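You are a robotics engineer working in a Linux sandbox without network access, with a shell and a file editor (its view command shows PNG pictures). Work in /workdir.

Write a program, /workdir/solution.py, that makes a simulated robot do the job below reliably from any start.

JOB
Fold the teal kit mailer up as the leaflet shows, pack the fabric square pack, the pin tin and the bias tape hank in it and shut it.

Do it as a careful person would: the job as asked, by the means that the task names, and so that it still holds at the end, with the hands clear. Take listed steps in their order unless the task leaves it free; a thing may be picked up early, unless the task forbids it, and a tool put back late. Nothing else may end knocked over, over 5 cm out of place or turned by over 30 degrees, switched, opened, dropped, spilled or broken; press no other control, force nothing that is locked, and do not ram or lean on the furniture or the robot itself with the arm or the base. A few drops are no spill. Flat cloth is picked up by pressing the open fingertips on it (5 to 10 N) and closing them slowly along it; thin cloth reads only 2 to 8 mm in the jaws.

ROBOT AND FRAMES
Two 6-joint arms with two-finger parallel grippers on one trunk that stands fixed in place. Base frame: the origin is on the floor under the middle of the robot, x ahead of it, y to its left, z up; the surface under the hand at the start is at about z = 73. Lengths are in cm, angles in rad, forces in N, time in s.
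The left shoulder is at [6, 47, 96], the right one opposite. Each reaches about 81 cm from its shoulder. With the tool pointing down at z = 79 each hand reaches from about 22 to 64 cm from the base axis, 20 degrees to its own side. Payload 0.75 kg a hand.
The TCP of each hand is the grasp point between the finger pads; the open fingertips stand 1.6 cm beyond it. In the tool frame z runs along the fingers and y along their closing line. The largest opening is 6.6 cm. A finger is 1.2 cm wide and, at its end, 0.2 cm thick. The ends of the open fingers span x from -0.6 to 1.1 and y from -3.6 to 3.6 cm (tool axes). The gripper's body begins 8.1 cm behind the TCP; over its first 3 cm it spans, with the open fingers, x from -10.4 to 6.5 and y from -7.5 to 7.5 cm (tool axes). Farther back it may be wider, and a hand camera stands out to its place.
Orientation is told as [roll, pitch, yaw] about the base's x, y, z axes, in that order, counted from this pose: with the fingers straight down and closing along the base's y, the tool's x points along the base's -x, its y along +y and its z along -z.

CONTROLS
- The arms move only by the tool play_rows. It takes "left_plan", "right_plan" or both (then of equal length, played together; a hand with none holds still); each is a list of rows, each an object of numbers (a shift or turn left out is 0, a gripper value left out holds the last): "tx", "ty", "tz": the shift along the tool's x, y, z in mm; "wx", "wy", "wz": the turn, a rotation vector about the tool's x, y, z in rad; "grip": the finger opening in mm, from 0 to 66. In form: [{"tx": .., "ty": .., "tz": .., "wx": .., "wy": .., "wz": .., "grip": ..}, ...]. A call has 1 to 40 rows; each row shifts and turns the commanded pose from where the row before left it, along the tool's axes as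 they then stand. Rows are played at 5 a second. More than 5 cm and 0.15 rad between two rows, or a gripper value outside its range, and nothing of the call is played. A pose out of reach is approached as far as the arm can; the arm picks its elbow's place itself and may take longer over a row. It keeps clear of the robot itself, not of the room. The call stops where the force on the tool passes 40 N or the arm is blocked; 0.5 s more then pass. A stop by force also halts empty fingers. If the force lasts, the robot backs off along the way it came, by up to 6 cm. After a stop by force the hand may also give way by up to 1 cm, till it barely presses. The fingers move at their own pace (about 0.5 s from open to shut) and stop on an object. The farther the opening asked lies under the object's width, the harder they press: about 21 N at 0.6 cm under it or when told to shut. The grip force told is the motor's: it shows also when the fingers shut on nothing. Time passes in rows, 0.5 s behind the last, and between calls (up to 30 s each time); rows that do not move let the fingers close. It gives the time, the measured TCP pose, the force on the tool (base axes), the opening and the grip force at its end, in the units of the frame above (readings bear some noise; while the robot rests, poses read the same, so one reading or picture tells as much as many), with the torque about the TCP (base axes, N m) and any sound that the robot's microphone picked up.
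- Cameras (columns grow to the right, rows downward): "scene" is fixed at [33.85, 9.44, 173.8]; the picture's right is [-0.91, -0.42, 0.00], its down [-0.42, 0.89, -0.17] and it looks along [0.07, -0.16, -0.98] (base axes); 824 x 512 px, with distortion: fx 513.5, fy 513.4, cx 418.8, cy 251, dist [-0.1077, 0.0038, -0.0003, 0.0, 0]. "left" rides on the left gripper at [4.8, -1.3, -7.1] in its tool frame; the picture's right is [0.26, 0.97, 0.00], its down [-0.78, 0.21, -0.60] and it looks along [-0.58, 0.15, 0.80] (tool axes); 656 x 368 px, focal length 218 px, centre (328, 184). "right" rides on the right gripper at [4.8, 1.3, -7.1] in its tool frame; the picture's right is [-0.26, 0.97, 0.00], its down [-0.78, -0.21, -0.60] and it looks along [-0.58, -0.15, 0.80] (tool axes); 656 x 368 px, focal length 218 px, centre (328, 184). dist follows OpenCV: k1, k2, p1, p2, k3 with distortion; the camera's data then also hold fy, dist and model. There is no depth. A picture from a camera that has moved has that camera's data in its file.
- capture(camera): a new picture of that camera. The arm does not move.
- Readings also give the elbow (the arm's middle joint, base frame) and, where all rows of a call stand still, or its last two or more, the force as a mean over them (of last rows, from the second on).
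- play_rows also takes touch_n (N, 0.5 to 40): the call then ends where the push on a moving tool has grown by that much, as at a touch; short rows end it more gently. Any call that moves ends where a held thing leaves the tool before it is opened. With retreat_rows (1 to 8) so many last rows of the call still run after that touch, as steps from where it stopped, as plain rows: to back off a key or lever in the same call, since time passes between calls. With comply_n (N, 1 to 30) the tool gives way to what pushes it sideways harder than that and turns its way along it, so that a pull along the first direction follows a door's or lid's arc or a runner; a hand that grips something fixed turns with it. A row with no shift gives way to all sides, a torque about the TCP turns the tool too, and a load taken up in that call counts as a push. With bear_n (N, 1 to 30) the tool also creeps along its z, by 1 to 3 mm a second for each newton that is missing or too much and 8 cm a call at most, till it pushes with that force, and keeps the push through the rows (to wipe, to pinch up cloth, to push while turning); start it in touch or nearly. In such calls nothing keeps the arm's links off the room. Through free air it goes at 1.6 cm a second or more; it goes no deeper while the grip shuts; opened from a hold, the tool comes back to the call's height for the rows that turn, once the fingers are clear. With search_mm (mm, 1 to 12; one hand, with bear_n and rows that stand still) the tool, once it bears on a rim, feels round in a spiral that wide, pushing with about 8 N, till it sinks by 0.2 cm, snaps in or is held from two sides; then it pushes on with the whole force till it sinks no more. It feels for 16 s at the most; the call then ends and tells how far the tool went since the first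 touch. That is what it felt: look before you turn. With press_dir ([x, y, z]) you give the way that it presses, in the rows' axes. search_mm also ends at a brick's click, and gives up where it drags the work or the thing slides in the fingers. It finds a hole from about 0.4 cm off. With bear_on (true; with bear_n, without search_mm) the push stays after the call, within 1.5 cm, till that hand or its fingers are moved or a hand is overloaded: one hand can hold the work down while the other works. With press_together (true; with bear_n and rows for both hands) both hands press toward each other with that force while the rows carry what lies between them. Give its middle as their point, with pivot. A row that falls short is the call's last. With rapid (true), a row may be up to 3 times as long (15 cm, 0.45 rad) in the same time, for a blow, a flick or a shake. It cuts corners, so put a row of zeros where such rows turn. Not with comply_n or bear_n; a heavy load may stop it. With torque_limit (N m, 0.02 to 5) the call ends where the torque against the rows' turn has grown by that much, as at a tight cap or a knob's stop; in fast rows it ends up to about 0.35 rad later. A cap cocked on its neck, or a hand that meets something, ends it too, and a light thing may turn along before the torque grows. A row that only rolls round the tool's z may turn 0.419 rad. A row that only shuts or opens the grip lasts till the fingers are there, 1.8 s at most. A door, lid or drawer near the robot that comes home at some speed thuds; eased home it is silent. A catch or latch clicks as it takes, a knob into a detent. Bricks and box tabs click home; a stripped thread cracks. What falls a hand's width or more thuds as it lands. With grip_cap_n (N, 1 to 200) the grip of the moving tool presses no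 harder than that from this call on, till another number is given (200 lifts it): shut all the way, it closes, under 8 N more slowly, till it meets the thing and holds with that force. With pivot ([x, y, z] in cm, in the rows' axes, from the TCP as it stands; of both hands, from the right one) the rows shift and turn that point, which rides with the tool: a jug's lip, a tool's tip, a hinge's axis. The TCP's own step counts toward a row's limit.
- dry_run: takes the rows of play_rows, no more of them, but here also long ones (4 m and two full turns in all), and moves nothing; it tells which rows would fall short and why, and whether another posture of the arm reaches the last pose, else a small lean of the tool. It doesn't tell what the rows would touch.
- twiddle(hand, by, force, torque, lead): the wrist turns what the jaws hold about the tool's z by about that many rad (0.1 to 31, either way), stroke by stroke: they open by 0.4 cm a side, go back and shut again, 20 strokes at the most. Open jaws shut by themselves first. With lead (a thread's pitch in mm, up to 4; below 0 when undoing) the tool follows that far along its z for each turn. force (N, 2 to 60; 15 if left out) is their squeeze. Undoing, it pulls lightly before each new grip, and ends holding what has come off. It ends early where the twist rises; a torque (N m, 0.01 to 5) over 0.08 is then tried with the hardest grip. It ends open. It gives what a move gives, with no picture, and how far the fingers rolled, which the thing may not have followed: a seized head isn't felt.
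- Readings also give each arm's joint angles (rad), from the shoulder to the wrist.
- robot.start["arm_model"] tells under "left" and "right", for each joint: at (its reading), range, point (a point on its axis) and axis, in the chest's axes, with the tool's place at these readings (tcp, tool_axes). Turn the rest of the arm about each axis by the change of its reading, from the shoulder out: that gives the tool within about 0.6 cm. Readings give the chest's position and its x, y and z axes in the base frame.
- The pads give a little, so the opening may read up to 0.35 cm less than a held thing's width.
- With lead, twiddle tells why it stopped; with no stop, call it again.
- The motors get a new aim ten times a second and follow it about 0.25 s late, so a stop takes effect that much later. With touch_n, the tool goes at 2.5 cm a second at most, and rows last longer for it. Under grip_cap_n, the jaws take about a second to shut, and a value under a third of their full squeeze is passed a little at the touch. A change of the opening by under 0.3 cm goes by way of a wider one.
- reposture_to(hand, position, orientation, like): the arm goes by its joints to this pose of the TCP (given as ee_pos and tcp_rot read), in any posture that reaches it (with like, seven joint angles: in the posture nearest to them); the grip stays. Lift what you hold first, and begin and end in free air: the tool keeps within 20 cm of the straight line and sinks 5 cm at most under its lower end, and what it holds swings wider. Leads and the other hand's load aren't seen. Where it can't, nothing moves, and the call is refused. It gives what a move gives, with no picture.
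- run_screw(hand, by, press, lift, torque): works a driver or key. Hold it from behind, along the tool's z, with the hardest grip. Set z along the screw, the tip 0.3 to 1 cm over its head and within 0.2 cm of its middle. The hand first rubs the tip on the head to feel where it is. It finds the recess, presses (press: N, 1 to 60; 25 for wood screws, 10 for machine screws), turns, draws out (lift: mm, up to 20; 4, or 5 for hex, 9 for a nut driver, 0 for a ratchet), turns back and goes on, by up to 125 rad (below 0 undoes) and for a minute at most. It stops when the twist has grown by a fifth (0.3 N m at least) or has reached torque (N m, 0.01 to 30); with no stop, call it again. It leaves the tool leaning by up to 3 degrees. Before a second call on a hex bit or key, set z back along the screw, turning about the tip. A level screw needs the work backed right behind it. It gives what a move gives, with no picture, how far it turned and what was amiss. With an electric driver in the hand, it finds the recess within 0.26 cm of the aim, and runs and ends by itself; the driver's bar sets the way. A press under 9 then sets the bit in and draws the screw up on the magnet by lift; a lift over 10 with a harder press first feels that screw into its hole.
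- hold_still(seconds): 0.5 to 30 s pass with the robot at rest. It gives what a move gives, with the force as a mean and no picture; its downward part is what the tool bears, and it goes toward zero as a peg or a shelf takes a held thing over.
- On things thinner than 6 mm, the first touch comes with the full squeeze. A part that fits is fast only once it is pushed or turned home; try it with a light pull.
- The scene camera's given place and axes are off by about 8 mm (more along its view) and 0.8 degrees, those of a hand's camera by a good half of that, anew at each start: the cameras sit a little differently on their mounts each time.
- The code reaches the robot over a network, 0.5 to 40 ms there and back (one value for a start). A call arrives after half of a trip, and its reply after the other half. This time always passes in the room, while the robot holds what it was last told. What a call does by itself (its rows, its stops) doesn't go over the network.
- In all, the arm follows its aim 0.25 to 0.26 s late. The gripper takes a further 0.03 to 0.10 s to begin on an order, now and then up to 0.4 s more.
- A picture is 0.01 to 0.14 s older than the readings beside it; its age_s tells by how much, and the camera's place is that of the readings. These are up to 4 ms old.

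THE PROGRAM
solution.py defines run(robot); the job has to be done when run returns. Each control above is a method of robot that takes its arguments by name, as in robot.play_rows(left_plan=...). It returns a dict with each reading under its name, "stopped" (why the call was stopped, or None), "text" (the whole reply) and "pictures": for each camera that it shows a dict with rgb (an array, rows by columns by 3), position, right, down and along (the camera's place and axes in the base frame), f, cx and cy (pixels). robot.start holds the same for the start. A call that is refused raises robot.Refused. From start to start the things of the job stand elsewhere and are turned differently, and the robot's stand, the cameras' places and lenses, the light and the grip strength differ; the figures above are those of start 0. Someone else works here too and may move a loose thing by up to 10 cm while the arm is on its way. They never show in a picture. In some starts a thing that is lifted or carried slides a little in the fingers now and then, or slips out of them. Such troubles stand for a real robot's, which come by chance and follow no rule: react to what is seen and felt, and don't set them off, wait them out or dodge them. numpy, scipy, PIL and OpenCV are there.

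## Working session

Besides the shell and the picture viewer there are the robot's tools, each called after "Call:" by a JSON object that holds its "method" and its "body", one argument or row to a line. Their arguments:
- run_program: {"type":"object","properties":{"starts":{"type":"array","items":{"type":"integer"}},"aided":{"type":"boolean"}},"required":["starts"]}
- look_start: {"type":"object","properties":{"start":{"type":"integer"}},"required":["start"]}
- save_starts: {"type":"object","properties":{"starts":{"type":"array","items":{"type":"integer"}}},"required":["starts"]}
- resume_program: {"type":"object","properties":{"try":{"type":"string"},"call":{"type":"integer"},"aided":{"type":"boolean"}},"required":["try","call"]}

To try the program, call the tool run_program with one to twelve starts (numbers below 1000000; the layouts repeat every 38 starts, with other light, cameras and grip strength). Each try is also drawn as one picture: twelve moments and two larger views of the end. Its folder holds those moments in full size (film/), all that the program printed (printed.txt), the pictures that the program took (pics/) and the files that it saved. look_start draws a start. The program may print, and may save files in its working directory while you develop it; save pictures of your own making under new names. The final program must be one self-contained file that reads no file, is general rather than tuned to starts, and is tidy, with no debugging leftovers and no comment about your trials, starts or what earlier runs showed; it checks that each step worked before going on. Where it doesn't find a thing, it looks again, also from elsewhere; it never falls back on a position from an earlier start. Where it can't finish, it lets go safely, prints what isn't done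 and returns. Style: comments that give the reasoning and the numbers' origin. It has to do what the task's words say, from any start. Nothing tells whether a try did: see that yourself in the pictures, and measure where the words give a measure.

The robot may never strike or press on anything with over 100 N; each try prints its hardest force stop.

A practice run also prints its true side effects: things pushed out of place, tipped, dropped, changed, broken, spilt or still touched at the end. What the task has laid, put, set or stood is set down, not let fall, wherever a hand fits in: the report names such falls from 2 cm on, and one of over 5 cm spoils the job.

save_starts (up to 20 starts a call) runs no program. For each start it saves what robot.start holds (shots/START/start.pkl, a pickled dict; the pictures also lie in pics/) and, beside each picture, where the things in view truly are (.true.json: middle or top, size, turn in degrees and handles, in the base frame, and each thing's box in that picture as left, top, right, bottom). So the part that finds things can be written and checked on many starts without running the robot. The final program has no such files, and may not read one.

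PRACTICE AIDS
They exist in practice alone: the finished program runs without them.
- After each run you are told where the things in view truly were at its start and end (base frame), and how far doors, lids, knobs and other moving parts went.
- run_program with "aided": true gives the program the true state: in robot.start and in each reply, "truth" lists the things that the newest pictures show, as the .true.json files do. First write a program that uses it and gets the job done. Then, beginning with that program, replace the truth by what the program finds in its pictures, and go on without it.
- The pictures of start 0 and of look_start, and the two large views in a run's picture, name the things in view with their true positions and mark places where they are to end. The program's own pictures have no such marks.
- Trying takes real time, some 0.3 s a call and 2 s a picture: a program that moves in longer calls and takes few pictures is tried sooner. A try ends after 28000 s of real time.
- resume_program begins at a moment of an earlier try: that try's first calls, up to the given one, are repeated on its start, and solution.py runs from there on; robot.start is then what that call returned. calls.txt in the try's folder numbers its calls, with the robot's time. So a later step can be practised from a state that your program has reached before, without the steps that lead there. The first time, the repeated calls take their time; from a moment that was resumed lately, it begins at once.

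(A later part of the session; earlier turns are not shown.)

Call:
{"method": "run_program", "body": {
  "starts": [12,0,33,16,1,30,13,18,2,37,5,22],
  "aided": true
}}

```text
start 12: the program ran to its end; ended at 1325 s after 590 calls; force stops 0; side effects: none; picture: runs/081_start12/film.png
truly, at the start (base frame, cm): teal kit mailer middle [38.2, -12.3, 73.1], turned -102.0 degrees; fabric square pack middle [55.6, 26.0, 74.2], turned 121.0 degrees; teal kit mailer inside top [38.6, -12.4, 73.3], turned -102.0 degrees; pin tin middle [48.5, 22.8, 74.2], turned 112.0 degrees; bias tape hank middle [42.2, 18.7, 74.2], turned 120.0 degrees; teal kit mailer front wall middle [29.6, -10.5, 73.1], turned to 0.0 degrees (shut 90.0, open 0.0); notions tray middle [49.0, 22.6, 73.6], turned 117.0 degrees; teal kit mailer left front ear middle [32.1, 0.7, 73.1], turned to -0.0 degrees (shut 90.0, open 0.0); teal kit mailer left outer wall middle [40.8, -0.1, 73.1], turned to -0.0 degrees (shut 90.0, open 0.0); teal kit mailer right front ear middle [27.3, -21.7, 73.1], turned to -0.0 degrees (shut 90.0, open 0.0); teal kit mailer left inner wall middle [42.3, 6.6, 73.1], turned to 0.0 degrees (shut 90.0, open 0.0); teal kit mailer back wall middle [46.8, -14.2, 73.1], turned to -0.0 degrees (shut 90.0, open 0.0); teal kit mailer right outer wall middle [35.5, -24.6, 73.1], turned to -0.0 degrees (shut 90.0, open 0.0); teal kit mailer left wall top middle [41.6, 3.3, 73.1], turned to 0.0 degrees (shut 90.0, open 0.0); teal kit mailer left back ear middle [49.1, -2.9, 73.1], turned to 0.0 degrees (shut 90.0, open 0.0); teal kit mailer right wall top middle [34.8, -28.0, 73.1], turned to 0.0 degrees (shut 90.0, open 0.0)
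truly, at the end (base frame, cm): teal kit mailer middle [29.5, -19.2, 73.1], turned -84.0 degrees; fabric square pack middle [55.6, 26.0, 74.2], turned 121.0 degrees; teal kit mailer inside top [29.9, -19.2, 73.3], turned -84.0 degrees; pin tin middle [48.5, 22.8, 74.2], turned 112.0 degrees; bias tape hank middle [42.2, 18.7, 74.2], turned 120.0 degrees; teal kit mailer right lid wing middle [37.4, -28.9, 85.0], turned to 17.3 degrees (shut 90.0, open 0.0); teal kit mailer right wall top middle [30.9, -32.5, 78.4], turned to 35.4 degrees (shut 90.0, open 0.0); teal kit mailer right inner wall middle [30.6, -29.6, 79.8], turned to 72.7 degrees (shut 90.0, open 0.0); teal kit mailer right outer wall middle [30.7, -30.5, 75.6], turned to 50.9 degrees (shut 90.0, open 0.0); teal kit mailer right front ear middle [27.0, -28.8, 76.4], turned to 83.4 degrees (shut 90.0, open 0.0); teal kit mailer right back ear middle [34.2, -28.2, 76.5], turned to 79.8 degrees (shut 90.0, open 0.0); teal kit mailer tuck flap middle [38.3, -18.3, 93.0], turned to 0.2 degrees (shut 90.0, open 0.0); teal kit mailer lid middle [37.0, -18.4, 84.8], turned to -0.9 degrees (shut 90.0, open 0.0); teal kit mailer front wall middle [23.6, -19.9, 76.3], turned to 84.2 degrees (shut 90.0, open 0.0); teal kit mailer back wall middle [35.6, -18.6, 76.3], turned to 81.4 degrees (shut 90.0, open 0.0); notions tray middle [49.0, 22.6, 73.6], turned 117.0 degrees
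truly, parts that move: teal kit mailer front wall turns from 90 (shut) to 0 (open) degrees: 0 at the start, 0 to 146.7 on the way, 84.2 at the end; teal kit mailer left front ear turns from 90 (shut) to 0 (open) degrees: -0 at the start, -24 to 142.2 on the way, 83.5 at the end; teal kit mailer left outer wall turns from 90 (shut) to 0 (open) degrees: -0 at the start, -0.8 to 0.6 on the way, 0.5 at the end; teal kit mailer right front ear turns from 90 (shut) to 0 (open) degrees: -0 at the start, -24 to 141.3 on the way, 83.4 at the end; teal kit mailer left inner wall turns from 90 (shut) to 0 (open) degrees: 0 at the start, 0 to 39.5 on the way, 29.9 at the end; teal kit mailer back wall turns from 90 (shut) to 0 (open) degrees: -0 at the start, -0.1 to 85.5 on the way, 81.4 at the end; teal kit mailer right outer wall turns from 90 (shut) to 0 (open) degrees: -0 at the start, -0.1 to 91.2 on the way, 50.9 at the end; teal kit mailer left wall top turns from 90 (shut) to 0 (open) degrees: 0 at the start, -1.3 to 0.7 on the way, -0.1 at the end
 0 1x2 2x7 3x8 4 5x3 6(298reach) 7 8 9 10 11 12 13 14x8 NOT DONE lock the right wall

start 0: the program ran to its end; ended at 1180 s after 475 calls; force stops 0; side effects: none; picture: runs/081_start0/film.png
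truly, at the start (base frame, cm): teal kit mailer middle [37.0, -14.0, 73.1], turned -105.0 degrees; fabric square pack middle [41.3, 18.1, 74.2], turned -85.0 degrees; teal kit mailer inside top [37.4, -14.1, 73.3], turned -105.0 degrees; pin tin middle [49.1, 17.9, 74.2], turned -94.0 degrees; bias tape hank middle [56.6, 18.7, 74.2], turned -86.0 degrees; notions tray middle [48.8, 18.3, 73.6], turned -89.0 degrees; teal kit mailer front wall middle [28.5, -11.7, 73.1], turned to 0.0 degrees (shut 90.0, open 0.0); teal kit mailer left front ear middle [31.6, -0.6, 73.1], turned to -0.0 degrees (shut 90.0, open 0.0); teal kit mailer left outer wall middle [40.3, -1.9, 73.1], turned to -0.0 degrees (shut 90.0, open 0.0); teal kit mailer left wall top middle [41.2, 1.5, 73.1], turned to 0.0 degrees (shut 90.0, open 0.0); teal kit mailer back wall middle [45.5, -16.3, 73.1], turned to -0.0 degrees (shut 90.0, open 0.0); teal kit mailer left back ear middle [48.4, -5.1, 73.1], turned to 0.0 degrees (shut 90.0, open 0.0); teal kit mailer left inner wall middle [42.1, 4.8, 73.1], turned to 0.0 degrees (shut 90.0, open 0.0); teal kit mailer right front ear middle [25.6, -22.8, 73.1], turned to -0.0 degrees (shut 90.0, open 0.0); teal kit mailer right outer wall middle [33.7, -26.0, 73.1], turned to -0.0 degrees (shut 90.0, open 0.0); teal kit mailer right back ear middle [42.3, -27.3, 73.1], turned to 0.0 degrees (shut 90.0, open 0.0)
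truly, at the end (base frame, cm): teal kit mailer right wall top middle [36.9, -14.1, 79.4], turned to 93.9 degrees (shut 90.0, open 0.0); mailer flap middle [56.9, -36.7, 75.5], turned to -0.0 degrees (shut 0.0, open 135.0); teal kit mailer right outer wall middle [37.0, -14.5, 76.3], turned to 89.6 degrees (shut 90.0, open 0.0); teal kit mailer right inner wall middle [36.9, -13.8, 76.3], turned to 85.5 degrees (shut 90.0, open 0.0); teal kit mailer right lid wing middle [36.9, -13.4, 76.9], turned to 89.0 degrees (shut 90.0, open 0.0); notions tray middle [49.6, 18.2, 73.6], turned -89.0 degrees; padded mailer middle [61.1, -52.4, 73.7], turned 15.0 degrees; teal kit mailer lid middle [35.6, -5.2, 79.2], turned to 91.2 degrees (shut 90.0, open 0.0); teal kit mailer front wall middle [29.9, -6.0, 76.3], turned to 88.6 degrees (shut 90.0, open 0.0); teal kit mailer left wall top middle [34.3, 3.7, 79.5], turned to 86.7 degrees (shut 90.0, open 0.0); teal kit mailer left outer wall middle [34.3, 4.0, 76.3], turned to 89.6 degrees (shut 90.0, open 0.0); teal kit mailer left inner wall middle [34.4, 3.3, 76.4], turned to 92.7 degrees (shut 90.0, open 0.0)
truly, parts that move: teal kit mailer front wall turns from 90 (shut) to 0 (open) degrees: 0 at the start, 0 to 144.7 on the way, 88.6 at the end; teal kit mailer left front ear turns from 90 (shut) to 0 (open) degrees: -0 at the start, -18.7 to 143.3 on the way, 89.5 at the end; teal kit mailer left outer wall turns from 90 (shut) to 0 (open) degrees: -0 at the start, -2.1 to 90.5 on the way, 89.6 at the end; teal kit mailer left wall top turns from 90 (shut) to 0 (open) degrees: 0 at the start, -3.8 to 98.6 on the way, 86.7 at the end; teal kit mailer back wall turns from 90 (shut) to 0 (open) degrees: -0 at the start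, -0.1 to 91.2 on the way, 91.2 at the end; teal kit mailer left back ear turns from 90 (shut) to 0 (open) degrees: 0 at the start, -6.6 to 138.7 on the way, 89.5 at the end; teal kit mailer left inner wall turns from 90 (shut) to 0 (open) degrees: 0 at the start, -3.4 to 110.9 on the way, 92.7 at the end; teal kit mailer right front ear turns from 90 (shut) to 0 (open) degrees: -0 at the start, -18.7 to 141.8 on the way, 89.5 at the end
 0(3pose1.9,0.5,-0.7 5pose1.4,1.7,-1.0 7pose1.3,1.3,-0.6) 1x2 2x2 3x3 4 5x2 6 7 8 9 10 11 12 13 14 15 16 17 18 19 20 21x3 DONE

start 33: the program ran to its end; ended at 1424 s after 577 calls; force stops 1, the hardest at 40 N; side effects: none; picture: runs/081_start33/film.png
truly, at the start (base frame, cm): teal kit mailer middle [32.3, -17.3, 73.1], turned -91.0 degrees; fabric square pack middle [42.0, 12.0, 74.2], turned -93.0 degrees; teal kit mailer inside top [32.7, -17.3, 73.3], turned -91.0 degrees; pin tin middle [49.7, 10.6, 74.2], turned -102.0 degrees; bias tape hank middle [57.2, 10.4, 74.2], turned -94.0 degrees; teal kit mailer back wall middle [41.2, -17.5, 73.1], turned to -0.0 degrees (shut 90.0, open 0.0); teal kit mailer right back ear middle [40.8, -29.0, 73.1], turned to 0.0 degrees (shut 90.0, open 0.0); teal kit mailer lid middle [49.8, -17.6, 73.1], turned to -0.0 degrees (shut 90.0, open 0.0); teal kit mailer right lid wing middle [49.7, -28.1, 73.1], turned to 0.0 degrees (shut 90.0, open 0.0); notions tray middle [49.4, 11.0, 73.6], turned -97.0 degrees; teal kit mailer left inner wall middle [32.6, 2.1, 73.1], turned to 0.0 degrees (shut 90.0, open 0.0); teal kit mailer right outer wall middle [32.1, -29.8, 73.1], turned to -0.0 degrees (shut 90.0, open 0.0); teal kit mailer left wall top middle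 [32.6, -1.4, 73.1], turned to 0.0 degrees (shut 90.0, open 0.0); teal kit mailer tuck flap middle [58.1, -17.7, 73.1], turned to -0.0 degrees (shut 90.0, open 0.0); teal kit mailer right wall top middle [32.1, -33.3, 73.1], turned to 0.0 degrees (shut 90.0, open 0.0); teal kit mailer left back ear middle [41.2, -6.0, 73.1], turned to 0.0 degrees (shut 90.0, open 0.0)
truly, at the end (base frame, cm): teal kit mailer right wall top middle [35.6, -17.6, 79.4], turned to 93.7 degrees (shut 90.0, open 0.0); teal kit mailer right outer wall middle [35.6, -17.9, 76.3], turned to 89.6 degrees (shut 90.0, open 0.0); teal kit mailer right lid wing middle [35.8, -16.8, 76.9], turned to 89.0 degrees (shut 90.0, open 0.0); teal kit mailer right inner wall middle [35.6, -17.2, 76.3], turned to 85.6 degrees (shut 90.0, open 0.0); mailer flap middle [58.0, -39.1, 75.5], turned to -0.0 degrees (shut 0.0, open 135.0); teal kit mailer lid middle [36.2, -8.6, 79.2], turned to 92.1 degrees (shut 90.0, open 0.0); teal kit mailer front wall middle [30.4, -8.3, 76.3], turned to 89.0 degrees (shut 90.0, open 0.0); teal kit mailer tuck flap middle [30.7, -8.3, 76.2], turned to 87.4 degrees (shut 90.0, open 0.0); padded mailer middle [60.4, -55.2, 73.7], turned 8.0 degrees; teal kit mailer back wall middle [41.7, -8.9, 76.3], turned to 90.3 degrees (shut 90.0, open 0.0); notions tray middle [49.5, 11.0, 73.6], turned -97.0 degrees
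truly, parts that move: teal kit mailer back wall turns from 90 (shut) to 0 (open) degrees: -0 at the start, -0.1 to 91.2 on the way, 90.3 at the end; teal kit mailer right back ear turns from 90 (shut) to 0 (open) degrees: 0 at the start, -1.2 to 134.9 on the way, 89.5 at the end; teal kit mailer lid turns from 90 (shut) to 0 (open) degrees: -0 at the start, -9.1 to 92.2 on the way, 92.1 at the end; teal kit mailer right lid wing turns from 90 (shut) to 0 (open) degrees: 0 at the start, -3 to 95.6 on the way, 89 at the end; teal kit mailer left inner wall turns from 90 (shut) to 0 (open) degrees: 0 at the start, -5 to 110.1 on the way, 92.7 at the end; teal kit mailer right outer wall turns from 90 (shut) to 0 (open) degrees: -0 at the start, -0.1 to 90.5 on the way, 89.6 at the end; teal kit mailer left wall top turns from 90 (shut) to 0 (open) degrees: 0 at the start, -3.5 to 98.2 on the way, 86.7 at the end; teal kit mailer tuck flap turns from 90 (shut) to 0 (open) degrees: -0 at the start, -0 to 107.8 on the way, 87.4 at the end
Setback: stopped in row 1 (left hand): the force on the tool passed its limit at 40 N (the readings are from after the stop); the commanded pose is now the measured one
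 0(3pose1.4,-1.0,0.3) 1x2 2x5 3x2 4 5x2 6 7 8 9 10 11 12 13 14 15 16 17x2 18 19 20 21x8 NOT DONE shut the lid

start 16: the program ran to its end; ended at 85 s after 37 calls; force stops 0; side effects: none; picture: runs/081_start16/film.png
truly, at the start (base frame, cm): teal kit mailer middle [33.5, -4.7, 73.1], turned -87.0 degrees; fabric square pack middle [61.9, 16.8, 74.2], turned 91.0 degrees; teal kit mailer inside top [33.9, -4.6, 73.3], turned -87.0 degrees; pin tin middle [54.1, 17.6, 74.2], turned 82.0 degrees; bias tape hank middle [46.6, 17.3, 74.2], turned 90.0 degrees; teal kit mailer right outer wall middle [34.2, -17.1, 73.1], turned to -0.0 degrees (shut 90.0, open 0.0); teal kit mailer right wall top middle [34.4, -20.6, 73.1], turned to 0.0 degrees (shut 90.0, open 0.0); teal kit mailer right front ear middle [25.5, -16.6, 73.1], turned to -0.0 degrees (shut 90.0, open 0.0); teal kit mailer right back ear middle [42.8, -15.7, 73.1], turned to 0.0 degrees (shut 90.0, open 0.0); teal kit mailer front wall middle [24.7, -5.1, 73.1], turned to 0.0 degrees (shut 90.0, open 0.0); teal kit mailer back wall middle [42.3, -4.2, 73.1], turned to -0.0 degrees (shut 90.0, open 0.0); teal kit mailer left inner wall middle [32.4, 14.7, 73.1], turned to 0.0 degrees (shut 90.0, open 0.0); teal kit mailer left wall top middle [32.6, 11.3, 73.1], turned to 0.0 degrees (shut 90.0, open 0.0); teal kit mailer right inner wall middle [34.6, -24.1, 73.1], turned to 0.0 degrees (shut 90.0, open 0.0); teal kit mailer left outer wall middle [32.8, 7.8, 73.1], turned to -0.0 degrees (shut 90.0, open 0.0); teal kit mailer left front ear middle [24.2, 6.3, 73.1], turned to -0.0 degrees (shut 90.0, open 0.0)
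truly, at the end (base frame, cm): teal kit mailer middle [33.5, -12.9, 73.1], turned -84.0 degrees; fabric square pack middle [61.9, 16.8, 74.2], turned 91.0 degrees; teal kit mailer inside top [33.9, -12.8, 73.3], turned -84.0 degrees; pin tin middle [54.1, 17.6, 74.2], turned 82.0 degrees; bias tape hank middle [46.6, 17.3, 74.2], turned 90.0 degrees; teal kit mailer left inner wall middle [31.3, 6.4, 73.2], turned to -0.0 degrees (shut 90.0, open 0.0); teal kit mailer left wall top middle [31.7, 3.0, 73.2], turned to -0.0 degrees (shut 90.0, open 0.0); teal kit mailer left outer wall middle [32.1, -0.4, 73.2], turned to 0.0 degrees (shut 90.0, open 0.0); teal kit mailer left back ear middle [40.8, -0.5, 73.2], turned to 0.0 degrees (shut 90.0, open 0.0); teal kit mailer left front ear middle [23.6, -2.4, 73.2], turned to 0.0 degrees (shut 90.0, open 0.0); teal kit mailer left lid wing middle [49.7, -0.4, 73.2], turned to 0.0 degrees (shut 90.0, open 0.0); teal kit mailer back wall middle [42.3, -11.9, 73.1], turned to -0.0 degrees (shut 90.0, open 0.0); teal kit mailer front wall middle [24.8, -13.8, 73.2], turned to 0.1 degrees (shut 90.0, open 0.0); notions tray middle [54.4, 17.2, 73.6], turned 87.0 degrees; teal kit mailer lid middle [50.8, -10.9, 73.2], turned to 0.0 degrees (shut 90.0, open 0.0); teal kit mailer right outer wall middle [34.9, -25.3, 73.2], turned to 0.0 degrees (shut 90.0, open 0.0)
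truly, parts that move: teal kit mailer right outer wall turns from 90 (shut) to 0 (open) degrees: -0 at the start, -0 to -0 on the way, 0 at the end; teal kit mailer right wall top turns from 90 (shut) to 0 (open) degrees: 0 at the start, 0 to 0 on the way, 0 at the end; teal kit mailer right front ear turns from 90 (shut) to 0 (open) degrees: -0 at the start, -0 to -0 on the way, 0 at the end; teal kit mailer right back ear turns from 90 (shut) to 0 (open) degrees: 0 at the start, 0 to 0 on the way, 0 at the end; teal kit mailer front wall turns from 90 (shut) to 0 (open) degrees: 0 at the start, 0 to 0.1 on the way, 0.1 at the end; teal kit mailer back wall turns from 90 (shut) to 0 (open) degrees: -0 at the start, -0 to -0 on the way, -0 at the end; teal kit mailer left inner wall turns from 90 (shut) to 0 (open) degrees: 0 at the start, 0 to 0 on the way, -0 at the end; teal kit mailer left wall top turns from 90 (shut) to 0 (open) degrees: 0 at the start, 0 to 0 on the way, -0 at the end
Setback: a pose is out of reach
 0(3pose1.7,-0.5,0.3)st):
  File "solution.py", line 1985, in run
    ok = attempt(rig, items, done, counted)
  File "solution.py", line 1850, in attempt
    recover(rig, items)
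    ~~~~~~~^^^^^^^^^^^^
  File "solution.py", line 1810, in recover
    back_off(rig)
    ~~~~~~~~^^^^^
  File "solution.py", line 1799, in back_off
    let_go(rig, side)
    ~~~~~~^^^^^^^^^^^
  File "solution.py", line 1117, in let_go
    opening, arm.hold = [Way(point, grip=4.)] * 3 * (arm.grip < 4), None
                        ~~~~~~~~~~~~~~~~~~~~~~~~~~^~~~~~~~~~~~~~~~
TypeError: can't multiply sequence by non-int of type 'numpy.bool'

start 1: the program ran to its end; ended at 200 s after 87 calls; force stops 1, the hardest at 40 N; side effects: none; picture: runs/081_start1/film.png
truly, at the start (base frame, cm): teal kit mailer middle [29.2, -19.2, 73.1], turned -95.0 degrees; fabric square pack middle [42.5, 1.3, 74.2], turned 5.0 degrees; teal kit mailer inside top [29.6, -19.2, 73.3], turned -95.0 degrees; pin tin middle [42.8, 9.1, 74.2], turned -4.0 degrees; bias tape hank middle [41.9, 16.6, 74.2], turned 4.0 degrees; teal kit mailer back wall middle [38.0, -19.9, 73.1], turned to -0.0 degrees (shut 90.0, open 0.0); teal kit mailer lid middle [46.6, -20.6, 73.1], turned to -0.0 degrees (shut 90.0, open 0.0); notions tray middle [42.4, 8.8, 73.6], turned 1.0 degrees; teal kit mailer left back ear middle [38.8, -8.5, 73.1], turned to 0.0 degrees (shut 90.0, open 0.0); teal kit mailer right back ear middle [36.9, -31.4, 73.1], turned to 0.0 degrees (shut 90.0, open 0.0); teal kit mailer left inner wall middle [30.8, 0.1, 73.1], turned to 0.0 degrees (shut 90.0, open 0.0); teal kit mailer left outer wall middle [30.2, -6.8, 73.1], turned to -0.0 degrees (shut 90.0, open 0.0); teal kit mailer left wall top middle [30.5, -3.3, 73.1], turned to 0.0 degrees (shut 90.0, open 0.0); teal kit mailer right outer wall middle [28.2, -31.7, 73.1], turned to -0.0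 degrees (shut 90.0, open 0.0); teal kit mailer left lid wing middle [47.5, -10.1, 73.1], turned to 0.0 degrees (shut 90.0, open 0.0); teal kit mailer right lid wing middle [45.8, -31.1, 73.1], turned to 0.0 degrees (shut 90.0, open 0.0)
truly, at the end (base frame, cm): teal kit mailer middle [30.1, -14.9, 73.2], turned -95.0 degrees; fabric square pack middle [43.5, 3.6, 74.2], turned 5.0 degrees; teal kit mailer inside top [30.5, -14.9, 73.3], turned -95.0 degrees; pin tin middle [43.8, 11.3, 74.2], turned -5.0 degrees; bias tape hank middle [43.0, 18.9, 74.2], turned 3.0 degrees; teal kit mailer right inner wall middle [28.4, -34.2, 73.2], turned to 0.3 degrees (shut 90.0, open 0.0); teal kit mailer right wall top middle [28.7, -30.8, 73.2], turned to -0.3 degrees (shut 90.0, open 0.0); teal kit mailer right outer wall middle [29.0, -27.3, 73.2], turned to 0.0 degrees (shut 90.0, open 0.0); teal kit mailer right back ear middle [37.7, -27.1, 73.2], turned to 0.0 degrees (shut 90.0, open 0.0); teal kit mailer right front ear middle [20.5, -25.5, 73.2], turned to 0.0 degrees (shut 90.0, open 0.0); mailer flap middle [31.9, -54.2, 75.5], turned to -0.0 degrees (shut 0.0, open 135.0); teal kit mailer right lid wing middle [46.6, -26.9, 73.2], turned to 0.1 degrees (shut 90.0, open 0.0); teal kit mailer back wall middle [38.9, -15.7, 73.2], turned to -0.0 degrees (shut 90.0, open 0.0); teal kit mailer front wall middle [21.4, -14.1, 73.2], turned to 0.1 degrees (shut 90.0, open 0.0); teal kit mailer lid middle [47.5, -16.4, 73.2], turned to 0.0 degrees (shut 90.0, open 0.0); padded mailer middle [47.9, -57.3, 73.7], turned 79.0 degrees
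truly, parts that move: teal kit mailer back wall turns from 90 (shut) to 0 (open) degrees: -0 at the start, -0 to -0 on the way, -0 at the end; teal kit mailer lid turns from 90 (shut) to 0 (open) degrees: -0 at the start, -0 to 0.1 on the way, 0 at the end; teal kit mailer left back ear turns from 90 (shut) to 0 (open) degrees: 0 at the start, 0 to 0.8 on the way, 0.8 at the end; teal kit mailer right back ear turns from 90 (shut) to 0 (open) degrees: 0 at the start, 0 to 0 on the way, 0 at the end; teal kit mailer left inner wall turns from 90 (shut) to 0 (open) degrees: 0 at the start, 0 to 41.7 on the way, 32.8 at the end; teal kit mailer left outer wall turns from 90 (shut) to 0 (open) degrees: -0 at the start, -0.1 to 0.1 on the way, -0 at the end; teal kit mailer left wall top turns from 90 (shut) to 0 (open) degrees: 0 at the start, -1.4 to 0.5 on the way, 0.2 at the end; teal kit mailer right outer wall turns from 90 (shut) to 0 (open) degrees: -0 at the start, -0 to 0.1 on the way, 0 at the end
Setback: stopped in row 8 (right hand): the force on the tool passed its limit at 40 N (the readings are from after the stop); the commanded pose is now the measured one
 0 1x2st):
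  File "solution.py", line 1985, in run
    ok = attempt(rig, items, done, counted)
  File "solution.py", line 1850, in attempt
    recover(rig, items)
    ~~~~~~~^^^^^^^^^^^^
  File "solution.py", line 1810, in recover
    back_off(rig)
    ~~~~~~~~^^^^^
  File "solution.py", line 1799, in back_off
    let_go(rig, side)
    ~~~~~~^^^^^^^^^^^
  File "solution.py", line 1117, in let_go
    opening, arm.hold = [Way(point, grip=4.)] * 3 * (arm.grip < 4), None
                        ~~~~~~~~~~~~~~~~~~~~~~~~~~^~~~~~~~~~~~~~~~
TypeError: can't multiply sequence by non-int of type 'numpy.bool'

start 30: the program ran to its end; ended at 164 s after 70 calls; force stops 1, the hardest at 40 N; side effects: none; picture: runs/081_start30/film.png
truly, at the start (base frame, cm): teal kit mailer middle [32.0, -27.4, 73.1], turned -112.0 degrees; fabric square pack middle [37.6, 3.1, 74.2], turned -91.0 degrees; teal kit mailer inside top [32.4, -27.6, 73.3], turned -112.0 degrees; pin tin middle [45.4, 2.0, 74.2], turned -100.0 degrees; bias tape hank middle [52.9, 2.1, 74.2], turned -92.0 degrees; teal kit mailer right outer wall middle [27.3, -39.0, 73.1], turned to -0.0 degrees (shut 90.0, open 0.0); teal kit mailer back wall middle [40.2, -30.8, 73.1], turned to -0.0 degrees (shut 90.0, open 0.0); teal kit mailer right back ear middle [35.7, -41.4, 73.1], turned to 0.0 degrees (shut 90.0, open 0.0); teal kit mailer right wall top middle [26.0, -42.2, 73.1], turned to 0.0 degrees (shut 90.0, open 0.0); teal kit mailer front wall middle [23.9, -24.1, 73.1], turned to 0.0 degrees (shut 90.0, open 0.0); teal kit mailer right front ear middle [19.6, -34.8, 73.1], turned to -0.0 degrees (shut 90.0, open 0.0); notions tray middle [45.1, 2.4, 73.6], turned -95.0 degrees;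 teal kit mailer right inner wall middle [24.7, -45.4, 73.1], turned to 0.0 degrees (shut 90.0, open 0.0); teal kit mailer left inner wall middle [39.3, -9.5, 73.1], turned to 0.0 degrees (shut 90.0, open 0.0); teal kit mailer lid middle [48.2, -34.0, 73.1], turned to -0.0 degrees (shut 90.0, open 0.0); teal kit mailer right lid wing middle [44.2, -43.8, 73.1], turned to 0.0 degrees (shut 90.0, open 0.0)
truly, at the end (base frame, cm): teal kit mailer middle [35.7, -28.7, 73.2], turned -110.0 degrees; fabric square pack middle [37.6, 3.1, 74.2], turned -91.0 degrees; teal kit mailer inside top [36.0, -28.8, 73.3], turned -110.0 degrees; pin tin middle [45.4, 2.0, 74.2], turned -100.0 degrees; bias tape hank middle [52.9, 2.1, 74.2], turned -92.0 degrees; teal kit mailer right inner wall middle [28.9, -46.9, 73.2], turned to 0.1 degrees (shut 90.0, open 0.0); teal kit mailer right wall top middle [30.1, -43.7, 73.2], turned to -0.1 degrees (shut 90.0, open 0.0); teal kit mailer right outer wall middle [31.3, -40.4, 73.2], turned to 0.0 degrees (shut 90.0, open 0.0); teal kit mailer right back ear middle [39.8, -42.5, 73.2], turned to 0.0 degrees (shut 90.0, open 0.0); teal kit mailer right front ear middle [23.5, -36.4, 73.2], turned to 0.0 degrees (shut 90.0, open 0.0); mailer flap middle [40.1, -61.6, 75.5], turned to -0.0 degrees (shut 0.0, open 135.0); teal kit mailer right lid wing middle [48.4, -44.7, 73.2], turned to 0.0 degrees (shut 90.0, open 0.0); teal kit mailer back wall middle [43.9, -31.8, 73.2], turned to -0.0 degrees (shut 90.0, open 0.0); teal kit mailer front wall middle [27.5, -25.6, 73.2], turned to 0.1 degrees (shut 90.0, open 0.0); teal kit mailer lid middle [52.0, -34.8, 73.1], turned to 0.0 degrees (shut 90.0, open 0.0); padded mailer middle [56.3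, -63.6, 73.7], turned 83.0 degrees
truly, parts that move: teal kit mailer right outer wall turns from 90 (shut) to 0 (open) degrees: -0 at the start, -0 to 0.1 on the way, 0 at the end; teal kit mailer back wall turns from 90 (shut) to 0 (open) degrees: -0 at the start, -0.1 to -0 on the way, -0 at the end; teal kit mailer right back ear turns from 90 (shut) to 0 (open) degrees: 0 at the start, 0 to 0 on the way, 0 at the end; teal kit mailer right wall top turns from 90 (shut) to 0 (open) degrees: 0 at the start, -0.5 to 0 on the way, -0.1 at the end; teal kit mailer front wall turns from 90 (shut) to 0 (open) degrees: 0 at the start, 0 to 0.2 on the way, 0.1 at the end; teal kit mailer right front ear turns from 90 (shut) to 0 (open) degrees: -0 at the start, -0 to -0 on the way, 0 at the end; teal kit mailer right inner wall turns from 90 (shut) to 0 (open) degrees: 0 at the start, 0 to 0.6 on the way, 0.1 at the end; teal kit mailer left inner wall turns from 90 (shut) to 0 (open) degrees: 0 at the start, 0 to 38.4 on the way, 30.2 at the end
Setback: stopped in row 13 (right hand): the force on the tool passed its limit at 40 N (the readings are from after the stop); the commanded pose is now the measured one
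 0 1x2st):
  File "solution.py", line 1985, in run
    ok = attempt(rig, items, done, counted)
  File "solution.py", line 1850, in attempt
    recover(rig, items)
    ~~~~~~~^^^^^^^^^^^^
  File "solution.py", line 1810, in recover
    back_off(rig)
    ~~~~~~~~^^^^^
  File "solution.py", line 1799, in back_off
    let_go(rig, side)
    ~~~~~~^^^^^^^^^^^
  File "solution.py", line 1117, in let_go
    opening, arm.hold = [Way(point, grip=4.)] * 3 * (arm.grip < 4), None
                        ~~~~~~~~~~~~~~~~~~~~~~~~~~^~~~~~~~~~~~~~~~
TypeError: can't multiply sequence by non-int of type 'numpy.bool'

start 13: the program ran to its end; ended at 1220 s after 471 calls; force stops 0; side effects: none; picture: runs/081_start13/film.png
truly, at the start (base frame, cm): teal kit mailer middle [31.9, -18.2, 73.1], turned -96.0 degrees; fabric square pack middle [44.3, 22.0, 74.2], turned -148.0 degrees; teal kit mailer inside top [32.3, -18.3, 73.3], turned -96.0 degrees; pin tin middle [47.7, 14.9, 74.2], turned -157.0 degrees; bias tape hank middle [51.8, 8.7, 74.2], turned -149.0 degrees; notions tray middle [47.9, 15.4, 73.6], turned -152.0 degrees; teal kit mailer back wall middle [40.7, -19.1, 73.1], turned to -0.0 degrees (shut 90.0, open 0.0); teal kit mailer left inner wall middle [33.9, 1.1, 73.1], turned to 0.0 degrees (shut 90.0, open 0.0); teal kit mailer left back ear middle [41.7, -7.7, 73.1], turned to 0.0 degrees (shut 90.0, open 0.0); teal kit mailer left outer wall middle [33.2, -5.8, 73.1], turned to -0.0 degrees (shut 90.0, open 0.0); teal kit mailer left wall top middle [33.6, -2.3, 73.1], turned to 0.0 degrees (shut 90.0, open 0.0); teal kit mailer lid middle [49.3, -20.0, 73.1], turned to -0.0 degrees (shut 90.0, open 0.0); teal kit mailer left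 lid wing middle [50.4, -9.6, 73.1], turned to 0.0 degrees (shut 90.0, open 0.0); teal kit mailer right back ear middle [39.4, -30.6, 73.1], turned to 0.0 degrees (shut 90.0, open 0.0); teal kit mailer front wall middle [23.2, -17.3, 73.1], turned to 0.0 degrees (shut 90.0, open 0.0); teal kit mailer left front ear middle [24.5, -5.9, 73.1], turned to -0.0 degrees (shut 90.0, open 0.0)
truly, at the end (base frame, cm): teal kit mailer middle [37.0, -5.8, 73.1], turned -92.0 degrees; teal kit mailer right wall top middle [36.8, -14.8, 79.5], turned to 81.7 degrees (shut 90.0, open 0.0); teal kit mailer right outer wall middle [36.8, -15.2, 76.3], turned to 89.6 degrees (shut 90.0, open 0.0); teal kit mailer right inner wall middle [36.8, -14.4, 76.5], turned to 97.6 degrees (shut 90.0, open 0.0); notions tray middle [48.2, 15.0, 73.6], turned -152.0 degrees; teal kit mailer lid middle [37.1, -5.8, 79.2], turned to 91.3 degrees (shut 90.0, open 0.0); teal kit mailer front wall middle [31.3, -5.7, 76.3], turned to 89.1 degrees (shut 90.0, open 0.0); teal kit mailer tuck flap middle [31.7, -5.7, 76.2], turned to 88.3 degrees (shut 90.0, open 0.0); teal kit mailer left wall top middle [37.3, 3.2, 79.5], turned to 80.4 degrees (shut 90.0, open 0.0)
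truly, parts that move: teal kit mailer back wall turns from 90 (shut) to 0 (open) degrees: -0 at the start, -0.1 to 91.2 on the way, 91.1 at the end; teal kit mailer left inner wall turns from 90 (shut) to 0 (open) degrees: 0 at the start, -4.6 to 111.2 on the way, 98.9 at the end; teal kit mailer left back ear turns from 90 (shut) to 0 (open) degrees: 0 at the start, -7.5 to 135.3 on the way, 89.5 at the end; teal kit mailer left outer wall turns from 90 (shut) to 0 (open) degrees: -0 at the start, -1.1 to 90.5 on the way, 89.6 at the end; teal kit mailer left wall top turns from 90 (shut) to 0 (open) degrees: 0 at the start, -3.5 to 98.2 on the way, 80.4 at the end; teal kit mailer lid turns from 90 (shut) to 0 (open) degrees: -0 at the start, -5.7 to 91.3 on the way, 91.3 at the end; teal kit mailer left lid wing turns from 90 (shut) to 0 (open) degrees: 0 at the start, -1.8 to 94.1 on the way, 89 at the end; teal kit mailer right back ear turns from 90 (shut) to 0 (open) degrees: 0 at the start, -1.1 to 135.7 on the way, 89.5 at the end
Setback: stopped in row 4 (left hand): the held thing left the tool; the commanded pose is now the measured one
 0 1x2 2x2 3x2 4 5x2 6 7 8 9 10 11 12 13 14 15 16 17 18 19x2 20 21x4(393pose1.4,0.1,0.5) DONE

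start 18: the program ran to its end; ended at 1213 s after 462 calls; force stops 0; side effects: none; picture: runs/081_start18/film.png
truly, at the start (base frame, cm): teal kit mailer middle [32.2, -9.1, 73.1], turned -92.0 degrees; fabric square pack middle [44.3, 24.9, 74.2], turned -99.0 degrees; teal kit mailer inside top [32.6, -9.1, 73.3], turned -92.0 degrees; pin tin middle [51.8, 22.8, 74.2], turned -108.0 degrees; bias tape hank middle [59.3, 21.8, 74.2], turned -100.0 degrees; teal kit mailer back wall middle [41.1, -9.3, 73.1], turned to -0.0 degrees (shut 90.0, open 0.0); teal kit mailer lid middle [49.7, -9.6, 73.1], turned to -0.0 degrees (shut 90.0, open 0.0); teal kit mailer right back ear middle [40.5, -20.8, 73.1], turned to 0.0 degrees (shut 90.0, open 0.0); teal kit mailer left back ear middle [41.3, 2.2, 73.1], turned to 0.0 degrees (shut 90.0, open 0.0); teal kit mailer right lid wing middle [49.4, -20.1, 73.1], turned to 0.0 degrees (shut 90.0, open 0.0); teal kit mailer right outer wall middle [31.9, -21.6, 73.1], turned to -0.0 degrees (shut 90.0, open 0.0); teal kit mailer left lid wing middle [50.0, 0.9, 73.1], turned to 0.0 degrees (shut 90.0, open 0.0); teal kit mailer left outer wall middle [32.6, 3.4, 73.1], turned to -0.0 degrees (shut 90.0, open 0.0); teal kit mailer front wall middle [23.5, -8.8, 73.1], turned to 0.0 degrees (shut 90.0, open 0.0); teal kit mailer right wall top middle [31.7, -25.1, 73.1], turned to 0.0 degrees (shut 90.0, open 0.0); teal kit mailer tuck flap middle [57.9, -9.9, 73.1], turned to -0.0 degrees (shut 90.0, open 0.0)
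truly, at the end (base frame, cm): teal kit mailer right wall top middle [38.1, -11.7, 79.4], turned to 93.9 degrees (shut 90.0, open 0.0); teal kit mailer right outer wall middle [38.2, -12.0, 76.3], turned to 89.6 degrees (shut 90.0, open 0.0); notions tray middle [51.6, 23.2, 73.6], turned -103.0 degrees; padded mailer middle [59.4, -43.9, 73.7], turned -86.0 degrees; teal kit mailer right inner wall middle [38.1, -11.3, 76.3], turned to 85.5 degrees (shut 90.0, open 0.0); teal kit mailer right lid wing middle [38.1, -10.9, 76.9], turned to 89.0 degrees (shut 90.0, open 0.0); teal kit mailer left wall top middle [34.8, 6.0, 79.5], turned to 86.4 degrees (shut 90.0, open 0.0); teal kit mailer left outer wall middle [34.8, 6.3, 76.3], turned to 89.6 degrees (shut 90.0, open 0.0); teal kit mailer left inner wall middle [34.9, 5.6, 76.4], turned to 93.0 degrees (shut 90.0, open 0.0); teal kit mailer left lid wing middle [35.0, 5.3, 76.9], turned to 89.0 degrees (shut 90.0, open 0.0); teal kit mailer front wall middle [30.8, -3.9, 76.3], turned to 88.2 degrees (shut 90.0, open 0.0); teal kit mailer tuck flap middle [31.2, -3.8, 76.2], turned to 88.4 degrees (shut 90.0, open 0.0); teal kit mailer lid middle [36.5, -2.8, 79.2], turned to 91.2 degrees (shut 90.0, open 0.0)
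truly, parts that move: teal kit mailer back wall turns from 90 (shut) to 0 (open) degrees: -0 at the start, -0.1 to 91.2 on the way, 91.2 at the end; teal kit mailer lid turns from 90 (shut) to 0 (open) degrees: -0 at the start, -8.7 to 91.2 on the way, 91.2 at the end; teal kit mailer right back ear turns from 90 (shut) to 0 (open) degrees: 0 at the start, -1 to 137.7 on the way, 89.5 at the end; teal kit mailer left back ear turns from 90 (shut) to 0 (open) degrees: 0 at the start, -6.4 to 139.5 on the way, 89.5 at the end; teal kit mailer right lid wing turns from 90 (shut) to 0 (open) degrees: 0 at the start, -3.8 to 95.8 on the way, 89 at the end; teal kit mailer right outer wall turns from 90 (shut) to 0 (open) degrees: -0 at the start, -0.3 to 90.4 on the way, 89.6 at the end; teal kit mailer left lid wing turns from 90 (shut) to 0 (open) degrees: 0 at the start, -0.3 to 96.5 on the way, 89 at the end; teal kit mailer left outer wall turns from 90 (shut) to 0 (open) degrees: -0 at the start, -4.4 to 90.5 on the way, 89.6 at the end
 0 1x2 2x3 3x2 4 5x2 6 7 8 9 10 11 12 13 14 15 16 17 18(341pose1.3,0.2,0.9) 19 20 21x3 DONE

start 2: the program ran to its end; ended at 1462 s after 578 calls; force stops 1, the hardest at 44 N; side effects: none; picture: runs/081_start2/film.png
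truly, at the start (base frame, cm): teal kit mailer middle [31.8, -23.8, 73.1], turned -106.0 degrees; fabric square pack middle [40.5, 5.2, 74.2], turned 0.0 degrees; teal kit mailer inside top [32.2, -23.9, 73.3], turned -106.0 degrees; pin tin middle [41.4, 13.0, 74.2], turned -9.0 degrees; bias tape hank middle [41.2, 20.5, 74.2], turned -1.0 degrees; teal kit mailer back wall middle [40.3, -26.2, 73.1], turned to -0.0 degrees (shut 90.0, open 0.0); teal kit mailer front wall middle [23.4, -21.4, 73.1], turned to 0.0 degrees (shut 90.0, open 0.0); teal kit mailer left outer wall middle [35.2, -11.8, 73.1], turned to -0.0 degrees (shut 90.0, open 0.0); teal kit mailer left back ear middle [43.3, -15.0, 73.1], turned to 0.0 degrees (shut 90.0, open 0.0); teal kit mailer right back ear middle [37.1, -37.2, 73.1], turned to 0.0 degrees (shut 90.0, open 0.0); teal kit mailer right outer wall middle [28.5, -35.8, 73.1], turned to -0.0 degrees (shut 90.0, open 0.0); teal kit mailer left inner wall middle [37.0, -5.1, 73.1], turned to 0.0 degrees (shut 90.0, open 0.0); notions tray middle [41.0, 12.7, 73.6], turned -4.0 degrees; teal kit mailer lid middle [48.6, -28.5, 73.1], turned to -0.0 degrees (shut 90.0, open 0.0); teal kit mailer left wall top middle [36.1, -8.4, 73.1], turned to 0.0 degrees (shut 90.0, open 0.0); teal kit mailer left front ear middle [26.6, -10.4, 73.1], turned to -0.0 degrees (shut 90.0, open 0.0)
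truly, at the end (base frame, cm): mailer flap middle [29.9, -63.1, 75.5], turned to -0.0 degrees (shut 0.0, open 135.0); teal kit mailer right wall top middle [42.4, -20.2, 79.5], turned to 81.1 degrees (shut 90.0, open 0.0); teal kit mailer right outer wall middle [42.3, -20.5, 76.3], turned to 89.6 degrees (shut 90.0, open 0.0); teal kit mailer right inner wall middle [42.4, -19.8, 76.5], turned to 98.2 degrees (shut 90.0, open 0.0); padded mailer middle [46.2, -63.8, 73.7], turned 88.0 degrees; teal kit mailer lid middle [43.9, -11.3, 79.2], turned to 92.4 degrees (shut 90.0, open 0.0); teal kit mailer front wall middle [38.1, -10.4, 76.3], turned to 89.1 degrees (shut 90.0, open 0.0); teal kit mailer tuck flap middle [38.5, -10.5, 76.2], turned to 87.1 degrees (shut 90.0, open 0.0); notions tray middle [41.2, 13.6, 73.6], turned -5.0 degrees; teal kit mailer back wall middle [49.3, -12.1, 76.3], turned to 90.0 degrees (shut 90.0, open 0.0)
truly, parts that move: teal kit mailer back wall turns from 90 (shut) to 0 (open) degrees: -0 at the start, -0.1 to 91.2 on the way, 90 at the end; teal kit mailer front wall turns from 90 (shut) to 0 (open) degrees: 0 at the start, 0 to 148.6 on the way, 89.1 at the end; teal kit mailer left outer wall turns from 90 (shut) to 0 (open) degrees: -0 at the start, -0.8 to 90.4 on the way, 89.6 at the end; teal kit mailer left back ear turns from 90 (shut) to 0 (open) degrees: 0 at the start, -6.8 to 138.5 on the way, 89.5 at the end; teal kit mailer right back ear turns from 90 (shut) to 0 (open) degrees: 0 at the start, -1.1 to 137.5 on the way, 89.5 at the end; teal kit mailer right outer wall turns from 90 (shut) to 0 (open) degrees: -0 at the start, -0.1 to 90.9 on the way, 89.6 at the end; teal kit mailer left inner wall turns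 from 90 (shut) to 0 (open) degrees: 0 at the start, -5.5 to 111.3 on the way, 98.4 at the end; teal kit mailer lid turns from 90 (shut) to 0 (open) degrees: -0 at the start, -8 to 92.4 on the way, 92.4 at the end
Setback: stopped in row 8 (right hand): the force on the tool passed its limit at 44 N (the readings are from after the stop); the commanded pose is now the measured one
 0 1x3 2x2 3x2 4 5x2 6 7 8 9 10 11 12 13 14 15 16 17 18 19 20 21x7 DONE

start 37: the program ran to its end; ended at 92 s after 45 calls; force stops 0; side effects: none; picture: runs/081_start37/film.png
truly, at the start (base frame, cm): teal kit mailer middle [27.7, -20.2, 73.1], turned -77.0 degrees; fabric square pack middle [31.6, 7.6, 74.2], turned -31.0 degrees; teal kit mailer inside top [28.1, -20.1, 73.3], turned -77.0 degrees; pin tin middle [36.4, 13.7, 74.2], turned -40.0 degrees; bias tape hank middle [40.1, 20.2, 74.2], turned -32.0 degrees; notions tray middle [35.9, 13.7, 73.6], turned -35.0 degrees; teal kit mailer left inner wall middle [23.3, -1.3, 73.1], turned to 0.0 degrees (shut 90.0, open 0.0); teal kit mailer left back ear middle [33.5, -7.0, 73.1], turned to 0.0 degrees (shut 90.0, open 0.0); teal kit mailer back wall middle [36.3, -18.1, 73.1], turned to -0.0 degrees (shut 90.0, open 0.0); teal kit mailer left wall top middle [24.1, -4.6, 73.1], turned to 0.0 degrees (shut 90.0, open 0.0); teal kit mailer left lid wing middle [42.3, -5.9, 73.1], turned to 0.0 degrees (shut 90.0, open 0.0); teal kit mailer left outer wall middle [24.9, -8.0, 73.1], turned to -0.0 degrees (shut 90.0, open 0.0); teal kit mailer lid middle [44.7, -16.2, 73.1], turned to -0.0 degrees (shut 90.0, open 0.0); teal kit mailer front wall middle [19.2, -22.2, 73.1], turned to 0.0 degrees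 (shut 90.0, open 0.0); teal kit mailer right back ear middle [38.8, -29.4, 73.1], turned to 0.0 degrees (shut 90.0, open 0.0); teal kit mailer right outer wall middle [30.6, -32.3, 73.1], turned to -0.0 degrees (shut 90.0, open 0.0)
truly, at the end (base frame, cm): teal kit mailer middle [31.1, -22.1, 73.2], turned -73.0 degrees; fabric square pack middle [31.6, 7.6, 74.2], turned -31.0 degrees; teal kit mailer inside top [31.5, -22.0, 73.3], turned -73.0 degrees; pin tin middle [36.4, 13.7, 74.2], turned -40.0 degrees; bias tape hank middle [40.1, 20.2, 74.2], turned -32.0 degrees; teal kit mailer left inner wall middle [25.6, -3.5, 73.2], turned to -0.0 degrees (shut 90.0, open 0.0); teal kit mailer left wall top middle [26.5, -6.8, 73.2], turned to 0.0 degrees (shut 90.0, open 0.0); teal kit mailer left outer wall middle [27.5, -10.1, 73.2], turned to 0.0 degrees (shut 90.0, open 0.0); teal kit mailer left back ear middle [36.1, -8.6, 73.2], turned to 0.0 degrees (shut 90.0, open 0.0); teal kit mailer left front ear middle [19.5, -13.6, 73.2], turned to -0.0 degrees (shut 90.0, open 0.0); teal kit mailer left lid wing middle [44.8, -7.0, 73.2], turned to 0.0 degrees (shut 90.0, open 0.0); notions tray middle [35.9, 13.7, 73.6], turned -35.0 degrees; teal kit mailer back wall middle [39.6, -19.6, 73.2], turned to -0.0 degrees (shut 90.0, open 0.0); teal kit mailer front wall middle [22.7, -24.6, 73.2], turned to 0.0 degrees (shut 90.0, open 0.0); teal kit mailer lid middle [47.8, -17.1, 73.2], turned to 0.0 degrees (shut 90.0, open 0.0); teal kit mailer right outer wall middle [34.7, -34.1, 73.2], turned to -0.0 degrees (shut 90.0, open 0.0)
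truly, parts that move: teal kit mailer left inner wall turns from 90 (shut) to 0 (open) degrees: 0 at the start, 0 to 0 on the way, -0 at the end; teal kit mailer left back ear turns from 90 (shut) to 0 (open) degrees: 0 at the start, 0 to 0 on the way, 0 at the end; teal kit mailer back wall turns from 90 (shut) to 0 (open) degrees: -0 at the start, -0 to -0 on the way, -0 at the end; teal kit mailer left wall top turns from 90 (shut) to 0 (open) degrees: 0 at the start, 0 to 0 on the way, 0 at the end; teal kit mailer left lid wing turns from 90 (shut) to 0 (open) degrees: 0 at the start, 0 to 0 on the way, 0 at the end; teal kit mailer left outer wall turns from 90 (shut) to 0 (open) degrees: -0 at the start, -0.1 to -0 on the way, 0 at the end; teal kit mailer lid turns from 90 (shut) to 0 (open) degrees: -0 at the start, -0 to -0 on the way, 0 at the end; teal kit mailer front wall turns from 90 (shut) to 0 (open) degrees: 0 at the start, 0 to 0 on the way, 0 at the end
Setback: a pose is out of reach
 0st):
  File "solution.py", line 1985, in run
    ok = attempt(rig, items, done, counted)
  File "solution.py", line 1850, in attempt
    recover(rig, items)
    ~~~~~~~^^^^^^^^^^^^
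  File "solution.py", line 1810, in recover
    back_off(rig)
    ~~~~~~~~^^^^^
  File "solution.py", line 1799, in back_off
    let_go(rig, side)
    ~~~~~~^^^^^^^^^^^
  File "solution.py", line 1117, in let_go
    opening, arm.hold = [Way(point, grip=4.)] * 3 * (arm.grip < 4), None
                        ~~~~~~~~~~~~~~~~~~~~~~~~~~^~~~~~~~~~~~~~~~
TypeError: can't multiply sequence by non-int of type 'numpy.bool'

start 5: the program ran to its end; ended at 1475 s after 560 calls; force stops 0; side effects: none; picture: runs/081_start5/film.png
truly, at the start (base frame, cm): teal kit mailer middle [31.8, -16.3, 73.1], turned -103.0 degrees; fabric square pack middle [44.8, 13.3, 74.2], turned -105.0 degrees; teal kit mailer inside top [32.2, -16.4, 73.3], turned -103.0 degrees; pin tin middle [52.0, 10.4, 74.2], turned -114.0 degrees; bias tape hank middle [59.3, 8.5, 74.2], turned -106.0 degrees; teal kit mailer back wall middle [40.4, -18.3, 73.1], turned to -0.0 degrees (shut 90.0, open 0.0); teal kit mailer right back ear middle [37.6, -29.5, 73.1], turned to 0.0 degrees (shut 90.0, open 0.0); teal kit mailer right outer wall middle [28.9, -28.5, 73.1], turned to -0.0 degrees (shut 90.0, open 0.0); teal kit mailer left inner wall middle [36.2, 2.6, 73.1], turned to 0.0 degrees (shut 90.0, open 0.0); teal kit mailer right wall top middle [28.1, -31.9, 73.1], turned to 0.0 degrees (shut 90.0, open 0.0); teal kit mailer left wall top middle [35.4, -0.8, 73.1], turned to 0.0 degrees (shut 90.0, open 0.0); teal kit mailer lid middle [48.8, -20.3, 73.1], turned to -0.0 degrees (shut 90.0, open 0.0); teal kit mailer right lid wing middle [46.4, -30.6, 73.1], turned to 0.0 degrees (shut 90.0, open 0.0); teal kit mailer front wall middle [23.2, -14.3, 73.1], turned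 to 0.0 degrees (shut 90.0, open 0.0); teal kit mailer right front ear middle [20.7, -25.5, 73.1], turned to -0.0 degrees (shut 90.0, open 0.0); teal kit mailer right inner wall middle [27.3, -35.2, 73.1], turned to 0.0 degrees (shut 90.0, open 0.0)
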